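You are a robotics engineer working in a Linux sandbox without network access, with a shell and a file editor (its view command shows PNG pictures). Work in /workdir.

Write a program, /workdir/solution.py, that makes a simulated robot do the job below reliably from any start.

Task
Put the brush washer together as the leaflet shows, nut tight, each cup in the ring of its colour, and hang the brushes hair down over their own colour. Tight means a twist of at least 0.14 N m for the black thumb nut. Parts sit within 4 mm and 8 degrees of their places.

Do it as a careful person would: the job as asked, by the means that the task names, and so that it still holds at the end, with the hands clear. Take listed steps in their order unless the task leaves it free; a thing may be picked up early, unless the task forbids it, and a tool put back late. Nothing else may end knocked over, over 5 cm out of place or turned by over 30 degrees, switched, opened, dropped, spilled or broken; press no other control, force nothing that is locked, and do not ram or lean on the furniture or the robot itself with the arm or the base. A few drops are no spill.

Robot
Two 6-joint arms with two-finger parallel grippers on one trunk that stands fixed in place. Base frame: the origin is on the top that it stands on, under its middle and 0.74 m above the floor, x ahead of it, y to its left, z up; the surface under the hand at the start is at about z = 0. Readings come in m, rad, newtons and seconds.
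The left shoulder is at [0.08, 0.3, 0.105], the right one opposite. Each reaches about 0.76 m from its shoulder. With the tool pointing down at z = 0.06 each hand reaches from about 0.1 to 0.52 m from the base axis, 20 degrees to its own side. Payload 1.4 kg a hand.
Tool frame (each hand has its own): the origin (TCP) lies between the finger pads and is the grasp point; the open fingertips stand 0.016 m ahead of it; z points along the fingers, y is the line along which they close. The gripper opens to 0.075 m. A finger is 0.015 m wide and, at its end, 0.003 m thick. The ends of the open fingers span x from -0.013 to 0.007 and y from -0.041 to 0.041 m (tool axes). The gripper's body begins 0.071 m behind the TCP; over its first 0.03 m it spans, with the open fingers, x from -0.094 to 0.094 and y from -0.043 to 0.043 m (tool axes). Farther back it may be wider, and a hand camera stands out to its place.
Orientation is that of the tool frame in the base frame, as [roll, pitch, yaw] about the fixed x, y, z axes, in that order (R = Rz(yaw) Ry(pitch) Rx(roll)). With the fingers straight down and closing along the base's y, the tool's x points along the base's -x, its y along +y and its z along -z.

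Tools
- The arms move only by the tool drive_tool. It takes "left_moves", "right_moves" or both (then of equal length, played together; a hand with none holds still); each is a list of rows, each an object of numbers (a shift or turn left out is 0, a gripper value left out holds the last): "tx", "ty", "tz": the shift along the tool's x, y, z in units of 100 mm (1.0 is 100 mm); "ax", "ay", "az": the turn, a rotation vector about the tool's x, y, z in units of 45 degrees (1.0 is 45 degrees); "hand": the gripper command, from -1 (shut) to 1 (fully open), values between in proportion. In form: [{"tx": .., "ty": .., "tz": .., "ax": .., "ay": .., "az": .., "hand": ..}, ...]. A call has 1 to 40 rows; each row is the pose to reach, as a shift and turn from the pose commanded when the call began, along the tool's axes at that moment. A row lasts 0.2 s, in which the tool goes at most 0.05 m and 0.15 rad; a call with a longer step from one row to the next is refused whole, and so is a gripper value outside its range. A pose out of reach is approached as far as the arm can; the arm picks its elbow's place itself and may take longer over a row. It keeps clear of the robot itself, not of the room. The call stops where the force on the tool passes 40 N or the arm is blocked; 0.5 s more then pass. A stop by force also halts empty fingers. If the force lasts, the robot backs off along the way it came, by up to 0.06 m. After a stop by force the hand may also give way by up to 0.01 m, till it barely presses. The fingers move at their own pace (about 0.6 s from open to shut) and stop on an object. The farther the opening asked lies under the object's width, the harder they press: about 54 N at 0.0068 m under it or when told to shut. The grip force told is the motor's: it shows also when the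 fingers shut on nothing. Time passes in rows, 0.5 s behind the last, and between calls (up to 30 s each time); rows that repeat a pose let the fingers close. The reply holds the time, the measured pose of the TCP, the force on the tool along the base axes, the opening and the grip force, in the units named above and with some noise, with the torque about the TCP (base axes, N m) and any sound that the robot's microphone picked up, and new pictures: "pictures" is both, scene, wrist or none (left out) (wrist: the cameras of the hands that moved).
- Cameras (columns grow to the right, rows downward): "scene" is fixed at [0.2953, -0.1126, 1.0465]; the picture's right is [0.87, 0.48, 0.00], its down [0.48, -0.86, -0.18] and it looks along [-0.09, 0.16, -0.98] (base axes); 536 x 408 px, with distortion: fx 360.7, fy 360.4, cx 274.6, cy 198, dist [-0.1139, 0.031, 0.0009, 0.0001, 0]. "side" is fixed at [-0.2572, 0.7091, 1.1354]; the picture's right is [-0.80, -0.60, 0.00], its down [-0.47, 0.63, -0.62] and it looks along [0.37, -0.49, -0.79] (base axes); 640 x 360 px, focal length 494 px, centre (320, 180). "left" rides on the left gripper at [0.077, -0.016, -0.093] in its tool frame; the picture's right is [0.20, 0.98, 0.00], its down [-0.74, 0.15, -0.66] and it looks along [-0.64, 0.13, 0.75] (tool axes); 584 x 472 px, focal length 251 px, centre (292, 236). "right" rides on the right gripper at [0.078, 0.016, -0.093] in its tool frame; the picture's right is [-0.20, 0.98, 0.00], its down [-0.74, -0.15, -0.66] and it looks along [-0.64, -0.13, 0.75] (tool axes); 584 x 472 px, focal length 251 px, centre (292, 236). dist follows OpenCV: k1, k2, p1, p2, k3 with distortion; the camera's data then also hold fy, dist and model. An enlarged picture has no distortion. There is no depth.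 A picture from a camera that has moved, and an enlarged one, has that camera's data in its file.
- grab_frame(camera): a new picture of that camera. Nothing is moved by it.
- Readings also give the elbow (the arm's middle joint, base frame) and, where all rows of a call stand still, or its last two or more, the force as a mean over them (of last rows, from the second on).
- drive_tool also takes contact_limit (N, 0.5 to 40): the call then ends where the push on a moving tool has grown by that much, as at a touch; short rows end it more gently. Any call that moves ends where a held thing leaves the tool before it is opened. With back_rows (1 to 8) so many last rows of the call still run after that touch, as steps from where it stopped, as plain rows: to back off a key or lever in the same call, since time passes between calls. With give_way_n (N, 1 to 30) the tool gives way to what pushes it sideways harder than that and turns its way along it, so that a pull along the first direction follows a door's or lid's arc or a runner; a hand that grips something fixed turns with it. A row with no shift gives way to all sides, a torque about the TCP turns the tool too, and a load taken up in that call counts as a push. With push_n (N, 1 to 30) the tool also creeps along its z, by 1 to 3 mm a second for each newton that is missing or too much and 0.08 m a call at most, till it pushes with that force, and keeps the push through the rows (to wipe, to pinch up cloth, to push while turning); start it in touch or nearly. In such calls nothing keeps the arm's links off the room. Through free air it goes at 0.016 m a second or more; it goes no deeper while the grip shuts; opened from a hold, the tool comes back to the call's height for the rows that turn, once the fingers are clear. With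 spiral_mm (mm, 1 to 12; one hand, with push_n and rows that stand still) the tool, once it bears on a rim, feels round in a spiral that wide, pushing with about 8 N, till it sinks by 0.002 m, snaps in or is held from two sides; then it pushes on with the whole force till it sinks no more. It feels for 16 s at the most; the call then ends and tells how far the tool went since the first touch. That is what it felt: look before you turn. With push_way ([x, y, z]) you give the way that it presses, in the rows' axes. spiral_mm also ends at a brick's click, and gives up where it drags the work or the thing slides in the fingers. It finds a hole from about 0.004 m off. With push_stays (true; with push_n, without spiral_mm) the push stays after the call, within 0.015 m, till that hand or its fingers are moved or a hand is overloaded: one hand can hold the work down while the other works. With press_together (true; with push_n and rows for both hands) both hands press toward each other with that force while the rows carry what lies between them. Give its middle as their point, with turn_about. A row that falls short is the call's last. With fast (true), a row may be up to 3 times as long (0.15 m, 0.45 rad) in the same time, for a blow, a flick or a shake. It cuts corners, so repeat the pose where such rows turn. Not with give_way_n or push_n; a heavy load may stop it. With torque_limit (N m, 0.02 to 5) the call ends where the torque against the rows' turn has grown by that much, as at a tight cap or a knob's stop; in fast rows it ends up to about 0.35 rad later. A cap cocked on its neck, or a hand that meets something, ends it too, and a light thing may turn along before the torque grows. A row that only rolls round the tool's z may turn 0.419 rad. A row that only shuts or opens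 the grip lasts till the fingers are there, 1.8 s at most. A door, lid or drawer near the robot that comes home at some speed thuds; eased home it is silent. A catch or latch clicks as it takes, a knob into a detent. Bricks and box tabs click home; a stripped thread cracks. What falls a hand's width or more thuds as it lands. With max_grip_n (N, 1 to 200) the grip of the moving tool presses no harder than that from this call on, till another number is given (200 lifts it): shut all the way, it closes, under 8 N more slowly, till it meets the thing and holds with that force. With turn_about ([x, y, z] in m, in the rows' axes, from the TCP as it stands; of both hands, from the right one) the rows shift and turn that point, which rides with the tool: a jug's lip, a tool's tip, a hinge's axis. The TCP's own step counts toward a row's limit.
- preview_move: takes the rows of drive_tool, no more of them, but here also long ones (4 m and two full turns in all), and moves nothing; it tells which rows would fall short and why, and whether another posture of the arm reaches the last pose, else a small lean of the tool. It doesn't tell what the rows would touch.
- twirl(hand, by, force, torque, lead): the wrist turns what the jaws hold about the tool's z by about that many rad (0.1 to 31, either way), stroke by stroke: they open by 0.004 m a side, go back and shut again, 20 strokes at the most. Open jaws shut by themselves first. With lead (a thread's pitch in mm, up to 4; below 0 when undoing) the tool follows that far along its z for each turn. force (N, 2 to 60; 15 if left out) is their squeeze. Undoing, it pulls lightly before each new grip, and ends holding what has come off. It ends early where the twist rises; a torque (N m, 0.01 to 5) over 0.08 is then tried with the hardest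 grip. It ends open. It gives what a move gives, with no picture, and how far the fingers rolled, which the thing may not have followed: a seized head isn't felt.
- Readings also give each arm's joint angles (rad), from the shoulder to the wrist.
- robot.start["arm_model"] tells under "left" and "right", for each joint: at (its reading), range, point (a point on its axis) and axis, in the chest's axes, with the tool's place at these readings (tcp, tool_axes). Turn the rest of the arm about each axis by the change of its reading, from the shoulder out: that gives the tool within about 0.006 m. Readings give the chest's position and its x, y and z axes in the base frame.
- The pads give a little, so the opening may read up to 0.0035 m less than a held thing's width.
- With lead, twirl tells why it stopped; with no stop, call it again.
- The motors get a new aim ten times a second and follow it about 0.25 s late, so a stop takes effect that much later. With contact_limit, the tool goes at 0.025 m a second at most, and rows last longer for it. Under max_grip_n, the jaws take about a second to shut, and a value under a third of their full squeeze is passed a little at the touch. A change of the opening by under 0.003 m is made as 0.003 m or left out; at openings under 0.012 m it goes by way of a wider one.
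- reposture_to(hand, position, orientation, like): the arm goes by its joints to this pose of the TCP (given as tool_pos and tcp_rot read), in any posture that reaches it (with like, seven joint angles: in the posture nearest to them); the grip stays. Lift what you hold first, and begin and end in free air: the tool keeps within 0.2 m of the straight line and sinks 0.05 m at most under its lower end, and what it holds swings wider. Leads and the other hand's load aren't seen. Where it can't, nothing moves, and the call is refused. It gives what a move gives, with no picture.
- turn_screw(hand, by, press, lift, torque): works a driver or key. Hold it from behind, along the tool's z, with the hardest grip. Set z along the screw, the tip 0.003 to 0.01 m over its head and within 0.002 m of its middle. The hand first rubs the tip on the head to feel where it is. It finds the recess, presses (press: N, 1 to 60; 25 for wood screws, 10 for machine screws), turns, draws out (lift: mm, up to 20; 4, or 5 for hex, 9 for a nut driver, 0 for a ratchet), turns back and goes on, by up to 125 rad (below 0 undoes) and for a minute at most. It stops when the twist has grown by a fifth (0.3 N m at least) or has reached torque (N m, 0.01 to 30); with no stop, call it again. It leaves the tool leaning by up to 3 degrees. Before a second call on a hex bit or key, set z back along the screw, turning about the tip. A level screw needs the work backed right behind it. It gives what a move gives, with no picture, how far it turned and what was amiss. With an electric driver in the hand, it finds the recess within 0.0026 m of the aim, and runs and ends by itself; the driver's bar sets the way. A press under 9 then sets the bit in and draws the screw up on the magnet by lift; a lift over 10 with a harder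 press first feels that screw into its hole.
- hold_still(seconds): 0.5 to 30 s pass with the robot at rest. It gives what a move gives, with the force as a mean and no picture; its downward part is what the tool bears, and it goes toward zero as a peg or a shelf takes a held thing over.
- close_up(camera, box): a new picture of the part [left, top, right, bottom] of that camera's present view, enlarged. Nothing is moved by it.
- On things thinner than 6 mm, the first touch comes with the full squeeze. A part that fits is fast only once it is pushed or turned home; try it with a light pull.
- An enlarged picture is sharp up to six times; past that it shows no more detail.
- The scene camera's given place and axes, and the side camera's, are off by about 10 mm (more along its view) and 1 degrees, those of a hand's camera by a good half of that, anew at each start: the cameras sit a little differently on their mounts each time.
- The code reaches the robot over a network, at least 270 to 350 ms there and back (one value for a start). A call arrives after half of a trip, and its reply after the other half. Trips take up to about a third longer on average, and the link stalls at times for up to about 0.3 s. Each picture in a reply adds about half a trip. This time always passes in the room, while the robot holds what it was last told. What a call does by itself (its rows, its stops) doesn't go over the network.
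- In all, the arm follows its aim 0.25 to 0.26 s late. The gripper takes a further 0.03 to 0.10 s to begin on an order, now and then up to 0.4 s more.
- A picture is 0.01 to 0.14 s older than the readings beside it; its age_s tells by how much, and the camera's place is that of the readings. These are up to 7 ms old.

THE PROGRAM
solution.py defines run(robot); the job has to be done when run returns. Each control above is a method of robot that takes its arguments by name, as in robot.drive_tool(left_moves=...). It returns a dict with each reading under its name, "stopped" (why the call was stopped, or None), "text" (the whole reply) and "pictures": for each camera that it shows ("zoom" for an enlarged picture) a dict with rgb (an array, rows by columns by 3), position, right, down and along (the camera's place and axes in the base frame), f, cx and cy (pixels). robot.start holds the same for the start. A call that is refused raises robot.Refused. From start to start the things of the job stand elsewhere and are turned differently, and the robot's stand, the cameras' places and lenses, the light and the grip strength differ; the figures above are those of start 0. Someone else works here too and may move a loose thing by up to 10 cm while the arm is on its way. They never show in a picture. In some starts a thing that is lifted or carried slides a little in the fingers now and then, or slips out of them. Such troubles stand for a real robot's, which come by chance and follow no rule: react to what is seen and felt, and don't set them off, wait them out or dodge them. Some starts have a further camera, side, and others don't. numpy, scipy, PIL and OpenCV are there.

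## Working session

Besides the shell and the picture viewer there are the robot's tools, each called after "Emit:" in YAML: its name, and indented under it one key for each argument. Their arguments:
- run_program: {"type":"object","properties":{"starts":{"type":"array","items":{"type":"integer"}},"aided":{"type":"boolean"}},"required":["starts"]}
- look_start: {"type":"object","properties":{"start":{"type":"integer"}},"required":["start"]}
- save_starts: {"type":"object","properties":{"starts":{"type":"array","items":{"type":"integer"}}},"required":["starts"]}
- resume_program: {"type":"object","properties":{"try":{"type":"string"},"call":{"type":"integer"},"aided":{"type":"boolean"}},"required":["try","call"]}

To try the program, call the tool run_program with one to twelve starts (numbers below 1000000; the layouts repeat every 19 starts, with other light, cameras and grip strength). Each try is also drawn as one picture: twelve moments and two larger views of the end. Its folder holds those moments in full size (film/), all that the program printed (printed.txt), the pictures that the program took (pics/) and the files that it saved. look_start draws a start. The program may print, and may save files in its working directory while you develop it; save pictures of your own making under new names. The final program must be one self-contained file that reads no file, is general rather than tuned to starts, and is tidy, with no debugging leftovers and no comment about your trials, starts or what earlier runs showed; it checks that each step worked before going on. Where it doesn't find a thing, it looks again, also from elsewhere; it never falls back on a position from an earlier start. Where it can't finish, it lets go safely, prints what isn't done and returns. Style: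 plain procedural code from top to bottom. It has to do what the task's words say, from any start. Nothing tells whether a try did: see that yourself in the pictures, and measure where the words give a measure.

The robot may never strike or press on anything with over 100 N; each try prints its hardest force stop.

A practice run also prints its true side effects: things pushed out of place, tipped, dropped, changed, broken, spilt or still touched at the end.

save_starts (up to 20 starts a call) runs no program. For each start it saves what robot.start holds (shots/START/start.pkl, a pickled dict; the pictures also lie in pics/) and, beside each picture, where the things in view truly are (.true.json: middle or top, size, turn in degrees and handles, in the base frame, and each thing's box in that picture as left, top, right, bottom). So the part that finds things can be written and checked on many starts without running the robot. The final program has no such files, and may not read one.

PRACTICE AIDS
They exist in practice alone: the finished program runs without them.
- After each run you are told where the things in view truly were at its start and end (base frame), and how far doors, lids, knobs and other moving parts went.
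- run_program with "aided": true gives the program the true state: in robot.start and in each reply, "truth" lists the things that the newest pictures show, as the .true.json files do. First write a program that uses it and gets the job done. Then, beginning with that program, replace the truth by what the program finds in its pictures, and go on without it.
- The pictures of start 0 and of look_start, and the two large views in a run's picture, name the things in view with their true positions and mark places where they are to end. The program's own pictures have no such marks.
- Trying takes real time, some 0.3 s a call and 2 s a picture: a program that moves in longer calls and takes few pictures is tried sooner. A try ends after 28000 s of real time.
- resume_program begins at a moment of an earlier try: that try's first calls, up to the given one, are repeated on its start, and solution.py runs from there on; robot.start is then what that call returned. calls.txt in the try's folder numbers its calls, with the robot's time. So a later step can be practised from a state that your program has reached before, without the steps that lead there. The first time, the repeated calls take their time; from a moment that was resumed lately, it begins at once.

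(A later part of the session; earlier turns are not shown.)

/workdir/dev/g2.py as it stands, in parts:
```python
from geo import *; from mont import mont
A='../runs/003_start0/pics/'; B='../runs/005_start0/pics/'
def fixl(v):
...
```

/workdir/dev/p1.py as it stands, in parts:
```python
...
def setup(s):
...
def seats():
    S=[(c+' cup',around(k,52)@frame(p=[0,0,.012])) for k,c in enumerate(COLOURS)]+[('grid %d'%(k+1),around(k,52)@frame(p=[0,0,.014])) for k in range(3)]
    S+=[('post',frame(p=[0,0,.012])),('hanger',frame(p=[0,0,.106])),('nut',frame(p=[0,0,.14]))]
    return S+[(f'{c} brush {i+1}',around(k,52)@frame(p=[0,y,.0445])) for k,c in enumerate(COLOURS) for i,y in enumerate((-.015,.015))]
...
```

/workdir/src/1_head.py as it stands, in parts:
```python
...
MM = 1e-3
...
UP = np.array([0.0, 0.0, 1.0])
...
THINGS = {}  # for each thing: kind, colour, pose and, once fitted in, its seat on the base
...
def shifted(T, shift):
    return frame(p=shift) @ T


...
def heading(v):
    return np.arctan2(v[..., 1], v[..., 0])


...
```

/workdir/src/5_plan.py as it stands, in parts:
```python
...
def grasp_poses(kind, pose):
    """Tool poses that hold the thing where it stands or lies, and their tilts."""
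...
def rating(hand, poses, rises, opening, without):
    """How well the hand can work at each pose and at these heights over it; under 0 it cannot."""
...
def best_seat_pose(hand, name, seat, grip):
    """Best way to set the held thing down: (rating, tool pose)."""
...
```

```bash
cd /workdir; cat dev/geo.py; cat dev/base0.py | head -80; cat dev/mock.py; cat dev/dog.py
```

```text
import numpy as np, cv2, json, glob
from scipy.spatial.transform import Rotation as Rot
from scipy.optimize import least_squares
np.set_printoptions(precision=4,suppress=True,linewidth=200)
def rv(v): return Rot.from_rotvec(v).as_matrix()
def logR(R): return Rot.from_matrix(R).as_rotvec()
def load(f):
    j=json.load(open(f.replace('.png','.json'))); rgb=cv2.imread(f)[:,:,::-1].copy()
    R=np.array([j['right'],j['down'],j['along']]).T; u,_,v=np.linalg.svd(R)
    return dict(p=np.array(j['position']),R=u@v,f=j['f'],c=np.array([j['cx'],j['cy']]),rgb=rgb,L=np.log(cv2.GaussianBlur(rgb.astype(np.float32),(0,0),0.8)+40),name=f)
def proj(v,X):
    d=(np.asarray(X)-v['p'])@v['R']; return v['c']+v['f']*d[...,:2]/d[...,2:]
def ray(v,u):
    d=np.r_[(np.asarray(u,float)-v['c'])/v['f'],1]; return v['R']@d
def onz(v,u,z):
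    d=ray(v,u); return v['p']+d*(z-v['p'][2])/d[2]
CH=dict(red=[1,-1,0],yellow=[0,1,-1],blue=[-1,0,1],light=[.33,.33,.33],dark=[-.33,-.33,-.33],white=[1,0,0],warm=[1,0,-1],any=[0,0,0],nred=[0,-1,0],nyellow=[0,0,-1],nblue=[-1,0,0])
def edges(v,X,T,N,W,reach):
    u=proj(v,X); t=proj(v,X+1e-4*T)-u; t/=np.linalg.norm(t,axis=1)[:,None]+1e-12
    n=np.c_[t[:,1],-t[:,0]]; n*=np.sign(np.sum(n*(proj(v,X+1e-4*N)-u),1))[:,None]
    s=np.arange(-reach-2,reach+2.01,0.5)
    G=u[:,None]+s[None,:,None]*n[:,None]-0.5
    P=sum(cv2.remap(v['L'],(G+k*t[:,None]).astype(np.float32),None,cv2.INTER_LINEAR,borderMode=cv2.BORDER_REPLICATE) for k in (-2,-1,0,1,2))/5
    D=P[:,:-4]-P[:,4:]; s=s[2:-2]
    r=np.einsum('nsc,nc->ns',D,W); a=~W.any(1); r[a]=np.linalg.norm(D[a],axis=2)/1.73
    k=np.argmax(r[:,1:-1],1)+1; i=np.arange(len(k)); y0,y1,y2=r[i,k-1],r[i,k],r[i,k+1]
    off=s[k]+0.25*(y0-y2)/np.minimum(y0-2*y1+y2,-1e-6)
    h,w=v['L'].shape[:2]
    ok=(y1>=y0)&(y1>=y2)&(y1>0.03)&(u[:,0]>4)&(u[:,1]>4)&(u[:,0]<w-4)&(u[:,1]<h-4)
    return u+off[:,None]*n,n,ok
def rim(eye,c,r,z0,z1,ch,inner=False,n=60,only=None,r0=None):
    a=np.arange(n)*2*np.pi/n; N=np.c_[np.cos(a),np.sin(a),0*a]; T=np.c_[-N[:,1],N[:,0],0*a]
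    X=np.array([c[0],c[1],z1])+r*N; near=np.sum((eye-X)*N,1)>0
    low=near!=inner; X[low,2]=z0
    if r0 is not None: X[low]+=(r0-r)*N[low]
    m=np.ones(n,bool) if only is None else (near if only=='near' else ~near)
    return X,T,(-N if inner else N),np.tile(CH[ch],(n,1)).astype(float),m
def poly(P,ch,n=6,flip=False):
    P=np.asarray(P,float); Q=np.roll(P,-1,0); s=(np.arange(n)+1)/(n+1)
    X=(P[:,None]+s[None,:,None]*(Q-P)[:,None]).reshape(-1,3); T=np.repeat((Q-P)/np.linalg.norm(Q-P,axis=1)[:,None],n,0)
    N=np.cross(T,[0,0,-1. if flip else 1.])
    return X,T,N,np.tile(CH[ch],(len(X),1)).astype(float),np.ones(len(X),bool)
def cat(L): return [np.concatenate(x) for x in zip(*L)]
def moved(v,x,c):
    R=rv(x[3:]); w=dict(v); w['R']=R@v['R']; w['p']=c+R@(v['p']-c)+x[:3]; return w
def coarse(v,M,span,step=2):
    X,T,N,W,m=M; X,T,N,W=X[m],T[m],N[m],W[m]
    u=proj(v,X); t=proj(v,X+1e-4*T)-u; t/=np.linalg.norm(t,axis=1)[:,None]+1e-12
    n=np.c_[t[:,1],-t[:,0]]; n*=np.sign(np.sum(n*(proj(v,X+1e-4*N)-u),1))[:,None]
    B=cv2.GaussianBlur(v['L'],(0,0),step*1.5); gy,gx=np.gradient(B,axis=(0,1)); h,w=B.shape[:2]
    g=np.arange(-span,span+1,step); O=np.stack(np.meshgrid(g,g),-1).reshape(-1,2); sc=np.zeros(len(O))
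    for k in range(len(u)):
        q=np.round(u[k]+O).astype(int); ok=(q[:,0]>=0)&(q[:,0]<w)&(q[:,1]>=0)&(q[:,1]<h); q=q[ok]
        sc[ok]+=np.tanh(-(gx[q[:,1],q[:,0]]*n[k,0]+gy[q[:,1],q[:,0]]*n[k,1])@W[k]*step*10)
    o=O[sc.argmax()]; c=u.mean(0); a,b=ray(v,c+o),ray(v,c); a/=np.linalg.norm(a); b/=np.linalg.norm(b)
    w=dict(v); w['R']=rv(np.cross(a,b))@v['R']; return w
def bundle(groups,model,g0,free,reaches=(20,12,8,5,3,3),verbose=True,centre=np.zeros(3),ps=0.02,rs=0.1):
    """groups: lists of views that share one pose error (views are in the object's frame)"""
    g=dict(g0); x=np.zeros((len(groups),6))
    for reach in reaches:
        obs=[]
        for i,G in enumerate(groups):
            for v in G:
                w=moved(v,x[i],centre); M=model(g,w['p']); m,n,ok=edges(w,*M[:4],reach); obs.append((i,v,w['p'],m,n,ok&M[4]))
        def res(z):
            gg=dict(g); gg.update(zip(free,z[:len(free)])); xx=z[len(free):].reshape(-1,6)
            return np.concatenate([np.sum((proj(moved(v,xx[i],centre),model(gg,eye)[0])-m)*n,1)[ok] for i,v,eye,m,n,ok in obs]+[(xx/[ps,ps,ps,rs,rs,rs]).ravel()*0.3,(z[:len(free)]-[g0[k] for k in free])/0.01*.3])
        s=least_squares(res,np.r_[[g[k] for k in free],x.ravel()],loss='cauchy',f_scale=max(0.6,reach/5),x_scale=1e-3,max_nfev=15)
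        g.update(zip(free,s.x[:len(free)])); x=s.x[len(free):].reshape(-1,6)
    if verbose: print({k:round(1000*float(g[k]),2) for k in free},'med px',np.median(np.abs(s.fun)).round(2))
    return g,[[moved(v,x[i],centre) for v in G] for i,G in enumerate(groups)]
def draw(v,M,col=(0,255,0)):
    im=v['rgb'][:,:,::-1].copy()
    for u in proj(v,M[0][M[4]]):
        if np.abs(u).max()<5000: cv2.circle(im,tuple(np.round((u-0.5)*8).astype(int).tolist()),8,col,-1,cv2.LINE_AA,3)
    return im
def into(v,p,R):
    w=dict(v); w['p']=R.T@(v['p']-p); w['R']=R.T@v['R']; return w
def hexa(af,z,rot=0):
    a=np.arange(6)*np.pi/3+rot; return np.c_[af/3**.5*np.cos(a),af/3**.5*np.sin(a),0*a+z]
def base(g,eye):
    L=[rim(eye,(0,0),g['R'],g['t'],g['t'],'white',n=90,only='far')]
    for k,ch in enumerate(('blue','red','yellow')):
        c=g['d']*np.array([np.cos(k*2*np.pi/3),np.sin(k*2*np.pi/3)])
        L+=[rim(eye,c,g['ro'],g['t'],g['h'],'n'+ch,r0=g['ro0']),rim(eye,c,g['ri'],g['t'],g['h'],'n'+ch,True,r0=g['ri0'])]
    L.append(poly(hexa(g['af'],g['hub'],g['hrot']),'dark'))
    return cat(L)
GB=dict(R=.092,t=.008,h=.016,d=.053,ro=.032,ri=.028,ro0=.032,ri0=.028,af=.017,hub=.036,hrot=0.)
def flank(eye,prof,ch,n=5):
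    """side outlines of a body of revolution about z; prof: [(z,r),...]"""
    prof=np.array(prof,float); out=[]
    a0=np.arctan2(eye[1],eye[0]); D=np.hypot(eye[0],eye[1])
    for (z0,r0),(z1,r1) in zip(prof,prof[1:]):
        s=(np.arange(n)+.5)/n; z=z0+s*(z1-z0); r=r0+s*(r1-r0); k=(r1-r0)/(z1-z0)
        c=(r+k*(eye[2]-z))/D
        for sg in (-1,1):
            a=a0+sg*np.arccos(np.clip(c,-1,1)); E=np.c_[np.cos(a),np.sin(a),0*a]
            out.append((E*r[:,None]+np.outer(z,[0,0,1]),k*E+[0,0,1],E-[0,0,k],np.tile(CH[ch],(n,1)).astype(float),np.abs(c)<0.95))
    return cat(out)
def seg(a,b,N,ch,n=6,ok=True):
    a,b=np.array(a,float),np.array(b,float); s=(np.arange(n)+1)/(n+1)
    return a+s[:,None]*(b-a),np.tile(b-a,(n,1))/np.linalg.norm(b-a),np.tile(np.array(N,float),(n,1)),np.tile(CH[ch],(n,1)).astype(float),np.full(n,ok)
def tf(M,R,p): return [M[0]@R.T+p,M[1]@R.T,M[2]@R.T,M[3],M[4]]
def hanger(g,eye):
    L=[poly(hexa(g['af'],g['hub'],g['hrot']),'dark'),rim(eye,(0,0),g['rh'],g['hub'],g['hub'],'any',only='far')]
    for k in range(3):
        R=rv([0,0,k*2*np.pi/3]); e=R.T@eye; t=g['t']; M=[]
        for s in (-1,1):
            M.append(rim(e,(g['d'],s*g['s']),g['r'],t,t,'dark',n=20))
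            M.append(seg([g['d']-.007,s*g['wy'],t],[g['d']+.007,s*g['wy'],t],[0,s,0],'white',ok=s*e[1]<g['wy']))
            M.append(seg([g['d']+s*g['wx'],-.018,t],[g['d']+s*g['wx'],.018,t],[s,0,0],'white',10,ok=s*(e[0]-g['d'])<g['wx']))
            M.append(seg([.02,s*g['aw'],g['at']],[.038,s*g['aw'],g['at']],[0,s,0],'white',ok=s*e[1]<g['aw']))
        L.append(tf(cat(M),R,0))
    return cat(L)
GH=dict(af=.0134,hub=.02,hrot=0.,rh=.016,t=.009,d=.052,s=.014,r=.0065,wy=.026,wx=.012,aw=.008,at=.008)
def brush(g,eye):
    h=[(g['fe'],g['r1']),(g['z0']-.002,g['r1'])]; h2=[(g['z1']+.002,g['r1']),(.10,g['r2']),(.125,g['r3']),(.145,g['r4']),(.165,g['r5'])]
    L=[flank(eye,h,g['ch']),flank(eye,h2,g['ch']),flank(eye,[(g['z0']+.001,g['rr']),(g['z1']-.001,g['rr'])],'dark',3),
       flank(eye,[(0.001,g['h0']),(.008,g['h1']),(.015,g['h2']),(g['he'],g['h3'])],'warm'),flank(eye,[(g['he']+.001,g['f0']),(g['fe']-.005,g['f1'])],'any')]
    a0=np.arctan2(eye[1],eye[0])
    for z,r,ch,sg in ((g['fe'],g['r1'],g['ch'],-1),(g['he'],g['h3'],'warm',1),(g['z0'],g['r1'] if eye[2]<g['z0'] else g['rr']-.0005,'dark',-1),(g['z1'],g['r1'] if eye[2]>g['z1'] else g['rr']-.0005,'dark',1)):
        a=a0+np.linspace(-.7,.7,5); E=np.c_[np.cos(a),np.sin(a),0*a]
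        L.append((E*r+[0,0,z],np.c_[-E[:,1],E[:,0],0*a],np.tile([0,0,sg*1.],(5,1)),np.tile(CH[ch],(5,1)).astype(float),np.ones(5,bool)))
    t=np.array([-np.sin(a0),np.cos(a0),0])
    L.append(seg(-.0005*t+[0,0,g['L']],.0005*t+[0,0,g['L']],[0,0,1],g['ch'],6))
    return cat(L)
GBR=dict(fe=.048,r1=.0055,z0=.068,z1=.074,r2=.0055,r3=.005,r4=.004,r5=.003,rr=.0095,h0=.0005,h1=.003,h2=.0045,he=.023,h3=.004,f0=.004,f1=.005,L=.17)
def cup(g,eye):
    return cat([rim(eye,(0,0),g['ri'],g['h'],g['h'],'n'+g['ch'],True),rim(eye,(0,0),g['ro'],g['z0'],g['h']-.0005,g['ch'],r0=g['r0']),flank(eye,[(.002,g['r0']),(.043,g['ro'])],g['ch'],10),rim(eye,(0,0),g['rf'],g['zf'],g['zf'],'any',only='far')])
GC=dict(ri=.025,ro=.027,h=.045,z0=0.,r0=.027,rf=.025,zf=.003)
def grid(g,eye):
    return cat([rim(eye,(0,0),g['R'],0,g['t'],'dark'),flank(eye,[(g['k0']+.001,g['rk']),(g['h']-.001,g['rk'])],'dark'),rim(eye,(0,0),g['rk']-.0003,g['h'],g['h'],'dark',n=24,only='far'),flank(eye,[(.025,g['rs']),(.038,g['rs'])],'dark'),rim(eye,(0,0),g['rk']-.0003,g['k0'],g['k0'],'dark',n=24,only='near')])
GG=dict(R=.022,t=.005,k0=.042,rk=.006,h=.054,rs=.003)
def post(g,eye):
    L=[]
    for af,z0,z1 in ((.016,g['c0'],g['sh']),(g['af2'],g['sh']+.002,g['c1'])):
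        P=hexa(af,0)
        for k in range(6):
            n0=(P[k]+P[k-1]);n1=P[k]+P[(k+1)%6]; a=n0@(eye-P[k])>0; b=n1@(eye-P[k])>0
            L.append(seg(P[k]+[0,0,z0],P[k]+[0,0,z1],P[k]*100 if a!=b else n1*100-n0*100,'any' if a and b else 'warm',12,ok=a or b))
    for af,z,sg in ((.016,g['c0'],-1),(.016,g['sh'],1),(g['af2'],g['c1'],1),(g['af0'],0,-1),(g['af3'],g['top'],1)):
        P=hexa(af,z)
        for k in range(6):
            n=P[k]+P[k-1]; n[2]=0; n/=np.linalg.norm(n); d=eye-P[k]
            L.append(seg(P[k],P[k-1],[0,0,sg],'any',4,ok=n@d/np.linalg.norm(d)>.3))
    L.append(flank(eye,[(g['top']+.002,g['rs']),(.124,g['rs'])],'any'))
    a0=np.arctan2(eye[1],eye[0]);t=np.array([-np.sin(a0),np.cos(a0),0])
    L.append(seg(-.001*t+[0,0,g['L']],.001*t+[0,0,g['L']],[0,0,1],'any',4))
    return cat(L)
GP=dict(c0=.002,sh=.092,af2=.013,c1=.11,af0=.013,af3=.01,top=.113,rs=.003,L=.126)
import numpy as np, pickle, time
from scipy.spatial.transform import Rotation as Rot
np.set_printoptions(precision=4,suppress=True,linewidth=200)
def rv(v): return Rot.from_rotvec(v).as_matrix()
def logR(R): return Rot.from_matrix(R).as_rotvec()
def rpy(a): return Rot.from_euler('xyz',a).as_matrix()
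def tool(yaw=0,tilt=0,side=0):
    return rv([0,0,np.radians(yaw)])@np.diag([-1.,1,-1])@rv([0,-np.radians(tilt),0])@rv([np.radians(side),0,0])
LO=np.array([-2.5,-1.536,0.035,-1.536,-1.536,-2.059]); HI=np.array([2.5,2.059,3.054,1.536,1.536,2.059])
def ik(hand,p,R):
    """joints: azimuth (ccw), shoulder, elbow, wrist pitch, wrist yaw, roll"""
    W=np.asarray(p)-0.1663*R[:,2]-0.044*R[:,0]-[0.06,0.3 if hand=='left' else -0.3,0.105]
    az=np.arctan2(W[1],W[0]); Q=rv([0,0,-az])@R; z=Q[:,2]
    yw=np.arcsin(np.clip(z[1],-1,1)); pit=np.arctan2(-z[2],z[0])
    if pit<-np.pi/2: pit+=2*np.pi
    x0=np.array([-np.sin(pit),0,-np.cos(pit)]); y0=np.cross(z,x0)
    roll=np.arctan2(Q[:,0]@y0,Q[:,0]@x0)
    r=np.hypot(W[0],W[1])-0.02-0.074*np.cos(pit); h=W[2]+0.074*np.sin(pit)
    a,b=0.264,np.hypot(0.245,0.06); d=np.hypot(r,h)
    if d>a+b-1e-4 or d<0.03: return None
    sh=np.arctan2(r,h)-np.arccos((a*a+d*d-b*b)/(2*a*d))
    fore=np.arctan2(-(h-a*np.cos(sh)),r-a*np.sin(sh))+np.arctan2(0.06,0.245)
    return np.array([az,sh,fore-sh+np.pi/2,pit-fore,yw,roll])
def margin(hand,p,R):
    q=ik(hand,p,R)
    return -9 if q is None else min((q-LO).min(),(HI-q).min())
S={}
LOG=[]
def note(r):
    S['r']=r; return r
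def pose(hand):
    r=S['r']; return np.array(r[hand+'_tool_pos']),rpy(r[hand+'_tcp_rot'])
def init(robot):
    S['robot']=robot; note(robot.start)
    for h in ('left','right'): S[h]=pose(h)
def rows_to(hand,p,R,n,grip=None):
    p0,R0=S[hand]; t=R0.T@(np.asarray(p)-p0); a=logR(R0.T@R); out=[]
    for k in range(1,n+1):
        s=k/n; row=dict(zip(('tx','ty','tz','ax','ay','az'),map(float,np.r_[t*s/0.1,a*s/(np.pi/4)])))
        if grip is not None: row['hand']=float(grip/0.0375-1)
        out.append(row)
    return out
def go(hand,p,R,grip=None,step=0.035,turn=0.12,hold=0,**kw):
    p0,R0=S[hand]
    n=int(max(1,np.ceil(np.linalg.norm(p-p0)/step),np.ceil(np.linalg.norm(logR(R0.T@R))/turn)))
    rows=rows_to(hand,p,R,n,grip); rows+=[rows[-1]]*hold
    r=note(S['robot'].drive_tool(**{hand+'_moves':rows},**kw))
    S[hand]=(np.array(p,float),R)
    pm,Rm=pose(hand)
    print(f"{r['clock']:.1f} {hand} cmd",np.array(p),'err mm',(1000*(pm-p)).round(1),'deg',np.degrees(logR(Rm@R.T)).round(1),'F',r[hand+'_ft_force'],'w',r[hand+'_width'],'mg %.2f'%margin(hand,p,R),r['stopped'])
    return r
def keep(r,tag):
    LOG.append((tag,{k:v for k,v in r.items() if k!='pictures'},{c:{k:v for k,v in p.items() if k!='rgb'} for c,p in r.get('pictures',{}).items()}))
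    return r
def snap(cam,tag=''):
    return keep(S['robot'].grab_frame(camera=cam),tag)['pictures'][cam]
def proj(pic,X):
    d=np.asarray(X)-pic['position']; z=d@pic['along']
    return np.stack([pic['cx']+pic['f']*(d@pic['right'])/z,pic['cy']+pic['f']*(d@pic['down'])/z],-1)
def zoom(cam,pic,X,k,tag=''):
    h,w=pic['rgb'].shape[:2]; u,v=proj(pic,X); hw,hh=w/k/2,h/k/2
    u=np.clip(u,hw,w-hw); v=np.clip(v,hh,h-hh)
    return keep(S['robot'].close_up(camera=cam,box=[float(u-hw),float(v-hh),float(u+hw),float(v+hh)]),tag)['pictures']['zoom']
def truth(name):
    return [t for t in S['truth'] if name in t['name']]
def fk(hand,q):
    az,sh,el,wp,yw,ro=q; fore=el+sh-np.pi/2; pit=fore+wp
    Z=rv([0,0,az]); Y=lambda a: rv([0,a,0])
    W=np.array([0.02,0,0])+Y(sh)@[0,0,0.264]+Y(fore)@[0.245,0,0.06]+Y(pit)@[0.074,0,0]
    R=Z@Y(pit)@rv([0,0,yw])@np.array([[0,0,1.],[0,1,0],[-1,0,0]])@rv([0,0,ro])
    return Z@W+[0.06,0.3 if hand=='left' else -0.3,0.105]+0.1663*R[:,2]+0.044*R[:,0],R
def joints(hand,r=None):
    a=np.array((r or S['r'])[hand+'_joint angles'])[[0,1,3,4,5,6]]; s=-1 if hand=='left' else 1
    return np.array([s*a[0],a[1],a[2],a[3],-s*(a[4]-np.pi/2),s*a[5]])
def row_of(hand,p,R,grip=None):
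    p0,R0=S[hand]
    row=dict(zip(('tx','ty','tz','ax','ay','az'),map(float,np.r_[R0.T@(p-p0)/0.1,logR(R0.T@R)/(np.pi/4)])))
    if grip is not None: row['hand']=float(grip/0.0375-1)
    return row
def play(hand,Q,grip=None,**kw):
import sys,json,pickle
exec(open('/workdir/solution.py').read())
class M:
    class Refused(Exception): pass
    def __init__(s,i):
        s.start=pickle.load(open(f'/workdir/shots/{i}/start.pkl','rb')); s.start['truth']=json.load(open(f'/workdir/shots/{i}/pics/000_scene.true.json'))['things']; s.n=0; s.r=dict(s.start); s.t=0
        s.T={h:frame(Rotation.from_euler('xyz',s.r[h+'_tcp_rot']).as_matrix(),s.r[h+'_tool_pos']) for h in HANDS}
    def drive_tool(s,**kw):
        s.n+=1; assert s.n<5000
        for h in HANDS:
            rows=kw.get(h+'_moves')
            if not rows: continue
            assert len(rows)<=40; T0=last=s.T[h]; s.t+=.2*len(rows)+.9
            for r in rows:
                T=T0@nudge(np.array([r.get(k,0) for k in('tx','ty','tz','ax','ay','az')])*([.1]*3+[np.pi/4]*3)); g=gap(last,T); last=T
                assert length(g[:3])<=.05 and length(g[3:])<=.15,g
                if 'hand' in r: assert -1<=r['hand']<=1; s.r[h+'_width']=(r['hand']+1)*.0375
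            s.T[h]=T; s.r[h+'_tool_pos']=T[:3,3].tolist(); s.r[h+'_tcp_rot']=Rotation.from_matrix(T[:3,:3]).as_euler('xyz').tolist()
        s.r['clock']=s.t; return dict(s.r)
    def __getattr__(s,k):
        def f(**kw): s.n+=1; return dict(s.r)
        return f
if __name__=='__main__':
    m=M(int(sys.argv[1])); run(m); print('calls',m.n,'time',m.t)
import signal as _signal, os as _os
def _watchdog(*a):
    print('WATCHDOG', flush=True); _os._exit(3)
_signal.signal(_signal.SIGALRM, _watchdog); _signal.alarm(WATCH)
```

```bash
cd /workdir; cat dev/g7.py; cat dev/g8.py; cat dev/e4.py; ls start0/pics shots/0/pics
```

```text
from geo import *; from mont import mont
import pickle
CAM={'left':np.array([0.07751,-0.0161,-0.09337,-0.59918,-0.48836,1.30371]),'right':np.array([0.0776,0.01614,-0.09269,-0.51459,-0.63262,1.68974])}
def toolview(f,h,w):
    v=load(f); v['p']=CAM[h][:3].copy(); v['R']=rv(CAM[h][3:]); v['w']=w; return v
def fingers(g,eye,w):
    L=[]
    for s in (-1,1):
        V=lambda x,y,z: np.array([x,s*(y+w/2),z]); n='m' if s<0 else 'p'
        A=V(g['ax'],g['ay'],.016); G=V(g['ax'],0,.016); B=V(g['bx'],g['by'+n],-.011); C=V(g['cx'],g['cy'+n],-.048); E=V(-g['ax'],0,.016); F=V(g['fx'],0,-.03); H=V(g['hx'],0,-.048)
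        sees=s*eye[1]<w/2
        L+=[seg(A+(B-A)*.1,A+(B-A)*.85,[0,s,0],'dark',8),seg(B+(C-B)*.15,B+(C-B)*.85,[0,s,0],'dark',12),seg(G+(A-G)*.3,G+(A-G)*.7,[0,0,1],'dark',2),
            seg(E+(F-E)*.1,F,[0,-s,0],'dark',14,s*eye[1]<w/2-.004 and w>.02),seg(G+(E-G)*.2,G+(E-G)*.8,[0,-s,0],'dark',3,s*eye[1]<w/2-.012 and w>.02)]
    return cat(L)
g0=dict(ax=.0048,ay=.0027,bx=.0045,bym=.0065,byp=.008,cx=.004,cym=.023,cyp=.025,fx=-.042,hx=.004)
def shift(v,span=24):
    best=None; M=fingers(g0,v['p'],v['w'])
    w=coarse(v,M,span,1); a=w['R']@v['R'].T
    return np.r_[-(a@(np.array([0,0,.0])-v['p'])+v['p']),0,0,0]*-1
groups=[]; names=[]
for s in (1,2,3,5,7,12):
    F=sorted(f for f in glob.glob(f'../runs/008_start{s}/pics/*.png') if '/000_' not in f); L=pickle.load(open(f'../runs/008_start{s}/log.pkl','rb')); E=[e for e in L if e[0] in('finger','fingerzoom','base')]
    for h in ('left','right'):
        i=[k for k,f in enumerate(F) if h in f and E[k][0]=='finger']
        groups.append([toolview(F[i[2]],h,.0748),toolview(F[i[1]],h,.03),toolview(F[i[0]],h,0),toolview(F[i[1]+1],h,.03)]); names.append((s,h))
def mv(v,x): return dict(v,p=v['p']+x[:3],R=rv(x[3:])@v['R'])
X=np.zeros((len(groups),6))
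for i,G in enumerate(groups):
    best=(-1e9,0); gr=np.arange(-.018,.0181,.0015); O=np.stack(np.meshgrid(gr,gr,gr),-1).reshape(-1,3); sc=np.zeros(len(O))
    for v in G[:2]:
        M=fingers(g0,v['p'],v['w']); B=cv2.GaussianBlur(v['L'].mean(2),(0,0),1.2)
        for P,N,ok in zip(M[0],M[2],M[4]):
            if not ok: continue
            a=np.clip(proj(v,P+N*.0012-O).astype(int),0,[583,471]); b=np.clip(proj(v,P-N*.0012-O).astype(int),0,[583,471]); sc+=np.tanh(3*(B[a[:,1],a[:,0]]-B[b[:,1],b[:,0]]))
    X[i,:3]=O[sc.argmax()]
g=dict(g0); free=[k for k in g0 if k!='hx']
for reach in (6,4,3,2,2):
    obs=[]
    for i,G in enumerate(groups):
        for v in G:
            w=mv(v,X[i]); M=fingers(g,w['p'],v['w']); m,n,ok=edges(w,*M[:4],reach*(2 if v['f']>300 else 1)); obs.append((i,v,w['p'],m,n,ok&M[4]))
    def res(z):
        gg=dict(g); gg.update(zip(free,z[:len(free)])); xx=z[len(free):].reshape(-1,6); Ms={}
        return np.concatenate([np.sum((proj(mv(v,xx[i]),Ms.setdefault(v['w'],fingers(gg,eye,v['w'])[0]) if v['w'] not in Ms else Ms[v['w']])-m)*n,1)[ok]*(.5 if v['f']>300 else 1) for i,v,eye,m,n,ok in obs]+[(xx/([.005]*3+[.007]*3)).ravel()*.4])
    s=least_squares(res,np.r_[[g[k] for k in free],X.ravel()],loss='cauchy',f_scale=max(.5,reach/5),x_scale=1e-3,max_nfev=10)
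    g.update(zip(free,s.x[:len(free)])); X=s.x[len(free):].reshape(-1,6)
    print({k:round(1000*float(g[k]),2) for k in free},np.median(np.abs(s.fun)))
for n,x in zip(names,X): print(n,(x[:3]*1000).round(1),np.degrees(x[3:]).round(2))
print(X.mean(0)*1000)
ims=[draw(mv(v,X[i]),fingers(g,v['p']+X[i,:3],v['w'])) for i in (0,3) for v in groups[i]]
mont(ims,4,'../view/a.png',.8)
from geo import *; import pickle, base0
D=pickle.load(open('cal008.pkl','rb'))
CAM={'left':np.array([0.07751,-0.0161,-0.09337,-0.59918,-0.48836,1.30371])}
MT={1:[0.6,-2.1,-6.5,-.68,-.12,-.43],2:[7.8,-.2,-5.2,-.27,.44,-.92],3:[-2.5,-1.6,5,-.27,-.13,-.08],5:[-5.9,.3,9.6,.14,.01,-.15],7:[2.6,7.3,3.3,-.27,-.02,-.68],12:[5.1,2.2,-3.5,.27,.45,.35]}
def jac(h,q):
    p,R=base0.fk(h,q); J=[]
    for k in range(6):
        d=np.zeros(6); d[k]=1e-5; p1,R1=base0.fk(h,q+d); J.append(np.r_[p1-p,logR(R1@R.T)]/1e-5)
    return np.array(J).T
def grav(h,q):
    p,R=base0.fk(h,q); J=jac(h,q); c=R@[-.03,0,-.12]
    return J.T@np.r_[0,0,-1,np.cross(c,[0,0,-1])]
q0=np.array([0,.45,1.3,1.4,0,0])
def cam(h,q,x,o):
    p,R=base0.fk(h,q+x[:6]+x[12:18]*o['g']+x[18:24]*o['dir']+x[27:33]*(q-q0))
    p=p+R@x[33:36]; R=R@rv(x[36:39]); b=np.array([.06,.3,0]); p=b+rv(x[42:45])@(p-b)+x[39:42]; R=rv(x[42:45])@R
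    return p+R@(CAM[h][:3]+x[6:9]),R@rv(x[9:12])@rv(CAM[h][3:])
for s,O in D.items():
    L=pickle.load(open(f'../runs/008_start{s}/log.pkl','rb')); P=[L[i-1] for i,e in enumerate(L) if e[0]=='base']
    for o,pl in zip(O,P):
        o['g']=grav(o['h'],o['q']); o['dir']=np.sign(pl[2][-1]-pl[2][0])
    h='left'; V=[o for o in O if o['h']==h]; e=1e-6
    for name,sg,sd,ss,st,sr,sb,sbr in (('off',e,e,e,e,e,e,e),('grav',.1,e,e,e,e,e,e),('scale',e,e,.03,e,e,e,e),('toolT',e,e,e,.01,e,e,e),('toolTR',e,e,e,.01,.05,e,e),('base',e,e,e,e,e,.01,.03),('toolTR+dir',e,.003,e,.01,.05,e,e)):
        sig=np.r_[[.04]*6,[.0007]*3,[.004]*3,[sg]*6,[sd]*6,.0003,.0003,.005,[ss]*6,[st]*3,[sr]*3,[sb]*3,[sbr]*3]; x0=np.zeros(45); x0[6:9]=np.array(MT[s][:3])/1000; x0[9:12]=np.radians(MT[s][3:])
        def res(x,raw=False):
            r=[]
            for o in V:
                p,R=cam(h,o['q'],x,o); c=o['c']+[x[24],x[25],0]; Rb=rv([0,0,x[26]])
                a=R@o['Rt'].T@(o['c']-o['pt'])+p-c; b=logR(R@o['Rt'].T@Rb.T)
                r.append(np.r_[a/.0005,b/.004])
            return np.array(r)*np.r_[[.5]*3,[.004*57.3]*3] if raw else np.r_[np.ravel(r),(x-x0)/sig]
        S=least_squares(res,x0,x_scale=sig); x=S.x; r=res(x,True)
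        print(s,'%-10s'%name,'%4.0f'%(2*S.cost),'rms',np.sqrt((r**2).mean(0)).round(1),'q',np.degrees(x[:6]).round(1),x[12:18].round(2) if sg>.01 else '',x[27:33].round(3) if ss>.001 else '',np.r_[x[33:36]*1000,np.degrees(x[36:39])].round(1) if st>.001 else '',np.r_[x[39:42]*1000,np.degrees(x[42:45])].round(1) if sb>.001 else '')
def safe(hand,p,R):
    P=p+np.array([[0,0,.016],[-.094,.07,-.07],[-.094,-.07,-.07],[0,.07,-.07],[0,-.07,-.07],[.095,0,-.09],[-.044,0,-.17],[-.11,0,-.2]])@R.T
    sy=.3 if hand=='left' else -.3
    return P[:,2].min()>.09 and (P[:,0]-.4*P[:,2]).max()<.47 and np.hypot(P[:,0],P[:,1]).min()>.13 and np.hypot(P[:,0]-.06,P[:,1]-sy).min()>.17 and margin(hand,p,R)>.1
def run(robot):
    init(robot); A=np.array
    B=A([t for t in robot.start['truth'] if 'base' in t['name']][0]['centre']); LOG.append(('truth',robot.start['truth']))
    home={'left':([.36,.3,.2],tool(0,20)),'right':([.36,-.3,.2],tool(0,20))}
    for h in home: sync(h,*home[h])
    rng=np.random.default_rng(1)
    for h in ('left','right'):
        for g in (0.0,0.03,0.075):
            jgo(h,*home[h],g); note(robot.hold_still(seconds=.5)); pic=snap(h,'finger')
            if g==0.03: keep(robot.close_up(camera=h,box=[250,160,396,278] if h=='left' else [188,160,334,278]),'fingerzoom')
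        n=0
        for _ in range(3000):
            if n>=(10 if h=='left' else 5): break
            R=tool(rng.uniform(-180,180),rng.uniform(-70,50),rng.uniform(-25,25))
            cam=A([.077,0,-.093]); d=A([-.40,0,.92])
            p=B-R@(cam+d*rng.uniform(.2,.32))
            if not safe(h,p,R): continue
            q0,q1=ik(h,*S[h]),ik(h,p,R)
            if not all(safe(h,*fk(h,q0+(q1-q0)*s)) for s in np.linspace(0,1,12)[2:]): continue
            r=jgo(h,p,R); n+=1
            if 'out of reach' in r['text']: print('CUT'); S[h]=pose(h)
            note(robot.hold_still(seconds=.5)); snap(h,'base')
        sync(h,*home[h])
    pickle.dump(LOG,open('log.pkl','wb'))
shots/0/pics:
000_left.json
000_left.png
000_left.true.json
000_right.json
000_right.png
000_right.true.json
000_scene.json
000_scene.png
000_scene.true.json
000_side.json
000_side.png
000_side.true.json

start0/pics:
000_left.json
000_left.png
000_right.json
000_right.png
000_scene.json
000_scene.png
000_side.json
000_side.png
```

View /workdir/start0/pics/000_scene.png

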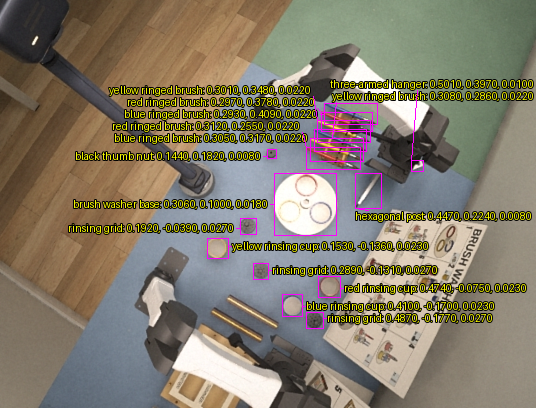

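```bash
cd /workdir; cat > dev/p2.py <<'E'
from p1 import *
for s in (0,2,4,5,7,13,16,18):
    setup(s); print('layout',s,'base',THINGS['base']['pose'][:2,3],np.degrees(heading(THINGS['base']['pose'][:3,0])).round())
    for name,seat in seats():
        S=THINGS['base']['pose']@seat; P=THINGS[name]['pose']; kind=THINGS[name]['kind']
        if kind in('brush',):
            for at in (94,135):
              GRIPS[kind]['at']=[at]
              poses,tilts=grasp_poses(kind,P); hand='left'
              sc=rating(hand,poses,(0,0.025,HOVER),GRIPS[kind]['open']*MM,[name])
              out=[]
              for k in range(len(poses)):
                if sc[k]>0:
                    g=np.linalg.inv(poses[k])@P; r,T=best_seat_pose(hand,name,S,g)
                    if r>0: out.append('%s%+.0f:%.1f/%.1f@%.0f'%('AB'[k>=17],np.degrees(tilts[k]),sc[k],r,np.degrees(heading(T[:3,2]))))
              print('  ',name,at,P[:2,3],'picks',[int(np.degrees(tilts[k]).round()) for k in range(len(poses)) if sc[k]>0][::4],' '.join(out[::2]))
        THINGS[name]['pose']=S if name!='nut' else shifted(S,-.014*UP)
E
cd dev; timeout 300 python3 p2.py | cut -c1-190 | head -56; ls ../view | head -30
```

```text
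layout 0 base [0.31 0.1 ] -3.0
   blue brush 1 94 [0.39 0.33] picks [-20, 0, 20, 40] B+20:0.8/0.2@-93 B+30:0.8/1.0@-93 B+40:0.6/1.0@-93
   blue brush 1 135 [0.39 0.33] picks [-20, 0, 20, 40] B+10:0.5/0.3@-93 B+20:0.7/1.0@-93 B+30:0.7/1.0@-93 B+40:0.2/0.9@17
   blue brush 2 94 [0.38 0.42] picks [-20, 0, 20, 40] B+5:0.8/0.2@-93 B+15:0.8/0.7@-93 B+25:0.8/1.0@-93 B+35:0.7/1.0@-93 B+45:0.5/0.7@-83
   blue brush 2 135 [0.38 0.42] picks [-20, 0, 20, 40] B+5:0.5/0.2@-93 B+15:0.7/0.9@-93 B+25:0.8/0.5@-93 B+35:0.9/0.7@-83 B+45:0.9/0.7@-83
   red brush 1 94 [0.4  0.27] picks [-20, 0, 20, 40] B+5:0.8/0.2@-83 B+15:0.8/0.8@-83 B+25:0.8/1.0@-83 B+35:0.7/1.0@-83 B+45:0.5/0.9@17
   red brush 1 135 [0.4  0.27] picks [-20, 0, 20, 40] B+5:0.5/0.2@17 B+15:0.7/1.0@17 B+25:0.8/0.9@17 B+35:0.8/0.5@-73 B+45:0.9/0.4@-73
   red brush 2 94 [0.38 0.39] picks [-20, 0, 20, 40] B+10:0.8/0.7@7 B+20:0.8/1.0@7 B+30:0.8/1.0@7 B+40:0.6/1.0@7
   red brush 2 135 [0.38 0.39] picks [-20, 0, 20, 40] B+10:0.6/0.7@7 B+20:0.7/1.0@7 B+30:0.8/0.8@7 B+40:0.3/0.4@7
   yellow brush 1 94 [0.39 0.3 ] picks [-20, 0, 20, 40] B+5:0.8/0.2@7 B+15:0.8/1.0@7 B+25:0.8/1.0@7 B+35:0.7/1.0@7 B+45:0.5/0.8@7
   yellow brush 1 135 [0.39 0.3 ] picks [-20, 0, 20, 40] B+5:0.5/0.2@7 B+15:0.7/1.0@7 B+25:0.8/0.7@7 B+35:0.9/0.5@-3 B+45:0.8/0.5@-3
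   yellow brush 2 94 [0.39 0.36] picks [-20, 0, 20, 40] B+20:0.8/0.0@17
   yellow brush 2 135 [0.39 0.36] picks [-20, 0, 20] 
layout 2 base [0.33 0.11] -1.0
   blue brush 1 94 [0.3  0.32] picks [-30, -10] 
   blue brush 1 135 [0.3  0.32] picks [] 
   blue brush 2 94 [0.3  0.41] picks [-30, -10, 10, 30] B+5:0.8/0.2@-91 B+15:0.8/0.7@-91 B+25:0.8/1.0@-91 B+35:0.7/0.9@-91 B+45:0.5/0.8@-81
   blue brush 2 135 [0.3  0.41] picks [-35, -15, -15, 5, 25, 45] A-35:0.6/1.0@-11 A-25:0.5/1.0@-1 A-15:0.6/1.0@-1 A-5:0.3/1.0@-71 B+10:0.5/0.6@-91 B+20:0.7/0.5@-91 B+30:0.8/0.7@-81 B+40:0.8/
   red brush 1 94 [0.3  0.26] picks [-30, -10, 10] B+5:0.8/0.2@-81 B+15:0.4/0.8@-81
   red brush 1 135 [0.3  0.26] picks [-20] 
   red brush 2 94 [0.3  0.38] picks [-30, -10, 10] B+5:0.8/0.2@19 B+15:0.1/0.7@19
   red brush 2 135 [0.3  0.38] picks [-20] 
   yellow brush 1 94 [0.3  0.29] picks [-30, -10] 
   yellow brush 1 135 [0.3  0.29] picks [] 
   yellow brush 2 94 [0.3  0.35] picks [-30, -10] 
   yellow brush 2 135 [0.3  0.35] picks [] 
layout 4 base [0.28 0.06] -5.0
   blue brush 1 94 [0.32 0.28] picks [-25, -5, 15, 35] B+20:0.8/0.1@-105 B+30:0.8/1.0@-105 B+40:0.6/1.0@-105
   blue brush 1 135 [0.32 0.28] picks [-20, 0, 20] B+5:0.5/0.2@-105 B+15:0.7/1.0@-105 B+25:0.8/0.9@-105 B+35:0.5/0.6@15
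   blue brush 2 94 [0.3  0.37] picks [-25, -5] 
   blue brush 2 135 [0.3  0.37] picks [] 
   red brush 1 94 [0.33 0.22] picks [-30, -10, 10, 30] B+5:0.7/0.2@-95 B+15:0.8/0.9@-95 B+25:0.8/1.0@-95 B+35:0.7/1.0@5 B+45:0.5/1.0@5
   red brush 1 135 [0.33 0.22] picks [-35, -15, -15, 5, 25, 45] A-35:0.9/1.0@-5 A-25:0.9/1.0@5 A-15:1.0/1.0@5 A-5:0.4/1.0@-5 B+10:0.6/0.6@-95 B+20:0.7/1.0@5 B+30:0.8/1.0@5 B+40:0.9/0.6@5
   red brush 2 94 [0.3  0.34] picks [-25, -5] 
   red brush 2 135 [0.3  0.34] picks [] 
   yellow brush 1 94 [0.32 0.25] picks [-30, -10, 10, 30] B+15:0.8/0.7@-5 B+25:0.8/1.0@-5 B+35:0.7/1.0@-5 B+45:0.5/1.0@-5
   yellow brush 1 135 [0.32 0.25] picks [-20, 0, 20, 40] B+15:0.7/0.7@-5 B+25:0.8/1.0@-5 B+35:0.9/1.0@-5 B+45:0.9/0.5@-5
   yellow brush 2 94 [0.31 0.31] picks [-25, -5, 15] 
   yellow brush 2 135 [0.31 0.31] picks [-20] 
layout 5 base [0.28 0.05] -6.0
   blue brush 1 94 [0.3  0.24] picks [-25, -5] 
   blue brush 1 135 [0.3  0.24] picks [-20] 
   blue brush 2 94 [0.31 0.34] picks [-25, -5] B+10:0.3/0.5@-106
   blue brush 2 135 [0.31 0.34] picks [] 
   red brush 1 94 [0.3  0.18] picks [-25, -5, 15, 35] B+5:0.8/0.2@-96 B+15:0.8/0.9@-96 B+25:0.8/1.0@-96 B+35:0.7/1.0@-96 B+45:0.5/1.0@4
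   red brush 1 135 [0.3  0.18] picks [-20, 0, 20, 40] B+5:0.5/0.2@-96 B+15:0.7/0.9@-96 B+25:0.8/1.0@4 B+35:0.8/1.0@4 B+45:0.9/0.4@4
   red brush 2 94 [0.31 0.31] picks [-25, -5] 
   red brush 2 135 [0.31 0.31] picks [] 
   yellow brush 1 94 [0.3  0.21] picks [-25, -5, 15, 35] B+15:0.8/0.6@4 B+25:0.8/1.0@-6 B+35:0.7/1.0@-6 B+45:0.5/1.0@-6
   yellow brush 1 135 [0.3  0.21] picks [-20, 0, 20] B+15:0.4/0.5@-6 B+25:0.3/1.0@-6 B+35:0.4/1.0@-6
   yellow brush 2 94 [0.31 0.28] picks [-25, -5] 
   yellow brush 2 135 [0.31 0.28] picks [] 
layout 7 base [0.33 0.19] 3.0
   blue brush 1 94 [0.29 0.43] picks [-25, -5, 15] 
   blue brush 1 135 [0.29 0.43] picks [-20] 
   blue brush 2 94 [0.27 0.52] picks [-15, -10, 10, 30] A-15:0.0/1.0@-47 B+15:0.8/0.7@-77 B+25:0.8/0.9@-77 B+35:0.7/1.0@-67 B+45:0.5/1.0@-67
a.png
b.png
c.png
```

```bash
cd /workdir; ls runs/003_start0/pics/*.png runs/005_start0/pics/*.png | tr '\n' ' ' | sed 's#runs/##g; s#_start0/pics##g'; echo; cat dev/mont.py; python3 dev/mont.py view/a.png 6 0.5 $(ls runs/005_start0/pics/*.png | grep -v 000_ | head -30); cat runs/005_start0/pics/$(ls runs/005_start0/pics | grep zoom.json | head -1)
```

```text
003/000_left.png 003/000_right.png 003/000_scene.png 003/000_side.png 003/003_left.png 003/004_zoom.png 003/005_zoom.png 003/008_left.png 003/009_zoom.png 003/011_left.png 003/012_zoom.png 003/015_left.png 003/017_left.png 003/018_zoom.png 003/019_zoom.png 003/022_left.png 003/023_zoom.png 003/024_zoom.png 003/026_left.png 003/027_zoom.png 003/030_left.png 003/032_left.png 003/033_zoom.png 003/035_left.png 003/037_zoom.png 003/040_right.png 003/041_zoom.png 003/042_zoom.png 003/045_right.png 003/046_scene.png 003/047_zoom.png 003/048_zoom.png 003/049_zoom.png 003/050_zoom.png 003/051_side.png 003/052_zoom.png 003/053_zoom.png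 005/000_left.png 005/000_right.png 005/000_scene.png 005/000_side.png 005/053_left.png 005/054_zoom.png 005/057_left.png 005/058_zoom.png 005/060_left.png 005/061_zoom.png 005/064_left.png 005/065_zoom.png 005/068_left.png 005/069_zoom.png 005/071_left.png 005/072_zoom.png 005/075_left.png 005/077_left.png 005/078_zoom.png 005/082_right.png 005/083_zoom.png 005/085_right.png 005/086_zoom.png 005/088_right.png 005/089_zoom.png 005/094_right.png 005/095_zoom.png 005/099_right.png 005/100_zoom.png 005/104_right.png 005/105_zoom.png 005/108_right.png 005/109_zoom.png 005/113_right.png 005/114_zoom.png 005/118_left.png 005/121_left.png 005/124_left.png 005/128_left.png 005/131_left.png 005/135_left.png 
import sys, numpy as np, cv2
def mont(files, cols, out, scale=1.0, labels=None):
    ims=[cv2.imread(f) if isinstance(f,str) else f for f in files]
    ims=[cv2.resize(i,None,fx=scale,fy=scale,interpolation=cv2.INTER_AREA if scale<1 else cv2.INTER_CUBIC) for i in ims]
    h=max(i.shape[0] for i in ims); w=max(i.shape[1] for i in ims)
    rows=(len(ims)+cols-1)//cols
    M=np.zeros((rows*h,cols*w,3),np.uint8)
    for k,i in enumerate(ims):
        r,c=divmod(k,cols); M[r*h:r*h+i.shape[0],c*w:c*w+i.shape[1]]=i
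        lab=labels[k] if labels else (files[k].split('/')[-1] if isinstance(files[k],str) else str(k))
        cv2.putText(M,str(lab),(c*w+3,r*h+14),0,0.45,(0,0,0),3); cv2.putText(M,str(lab),(c*w+3,r*h+14),0,0.45,(0,255,255),1)
    cv2.imwrite(out,M)
if __name__=='__main__':
    mont(sys.argv[4:],int(sys.argv[2]),sys.argv[1],float(sys.argv[3]))
{"position": [0.3847, 0.354, 0.1055], "right": [-0.3522, 0.9319, -0.0864], "down": [0.3465, 0.2156, 0.9129], "along": [0.8694, 0.2916, -0.3989], "f": 501.7, "cx": 231.6, "cy": 383.8, "age_s": 0.126}
```

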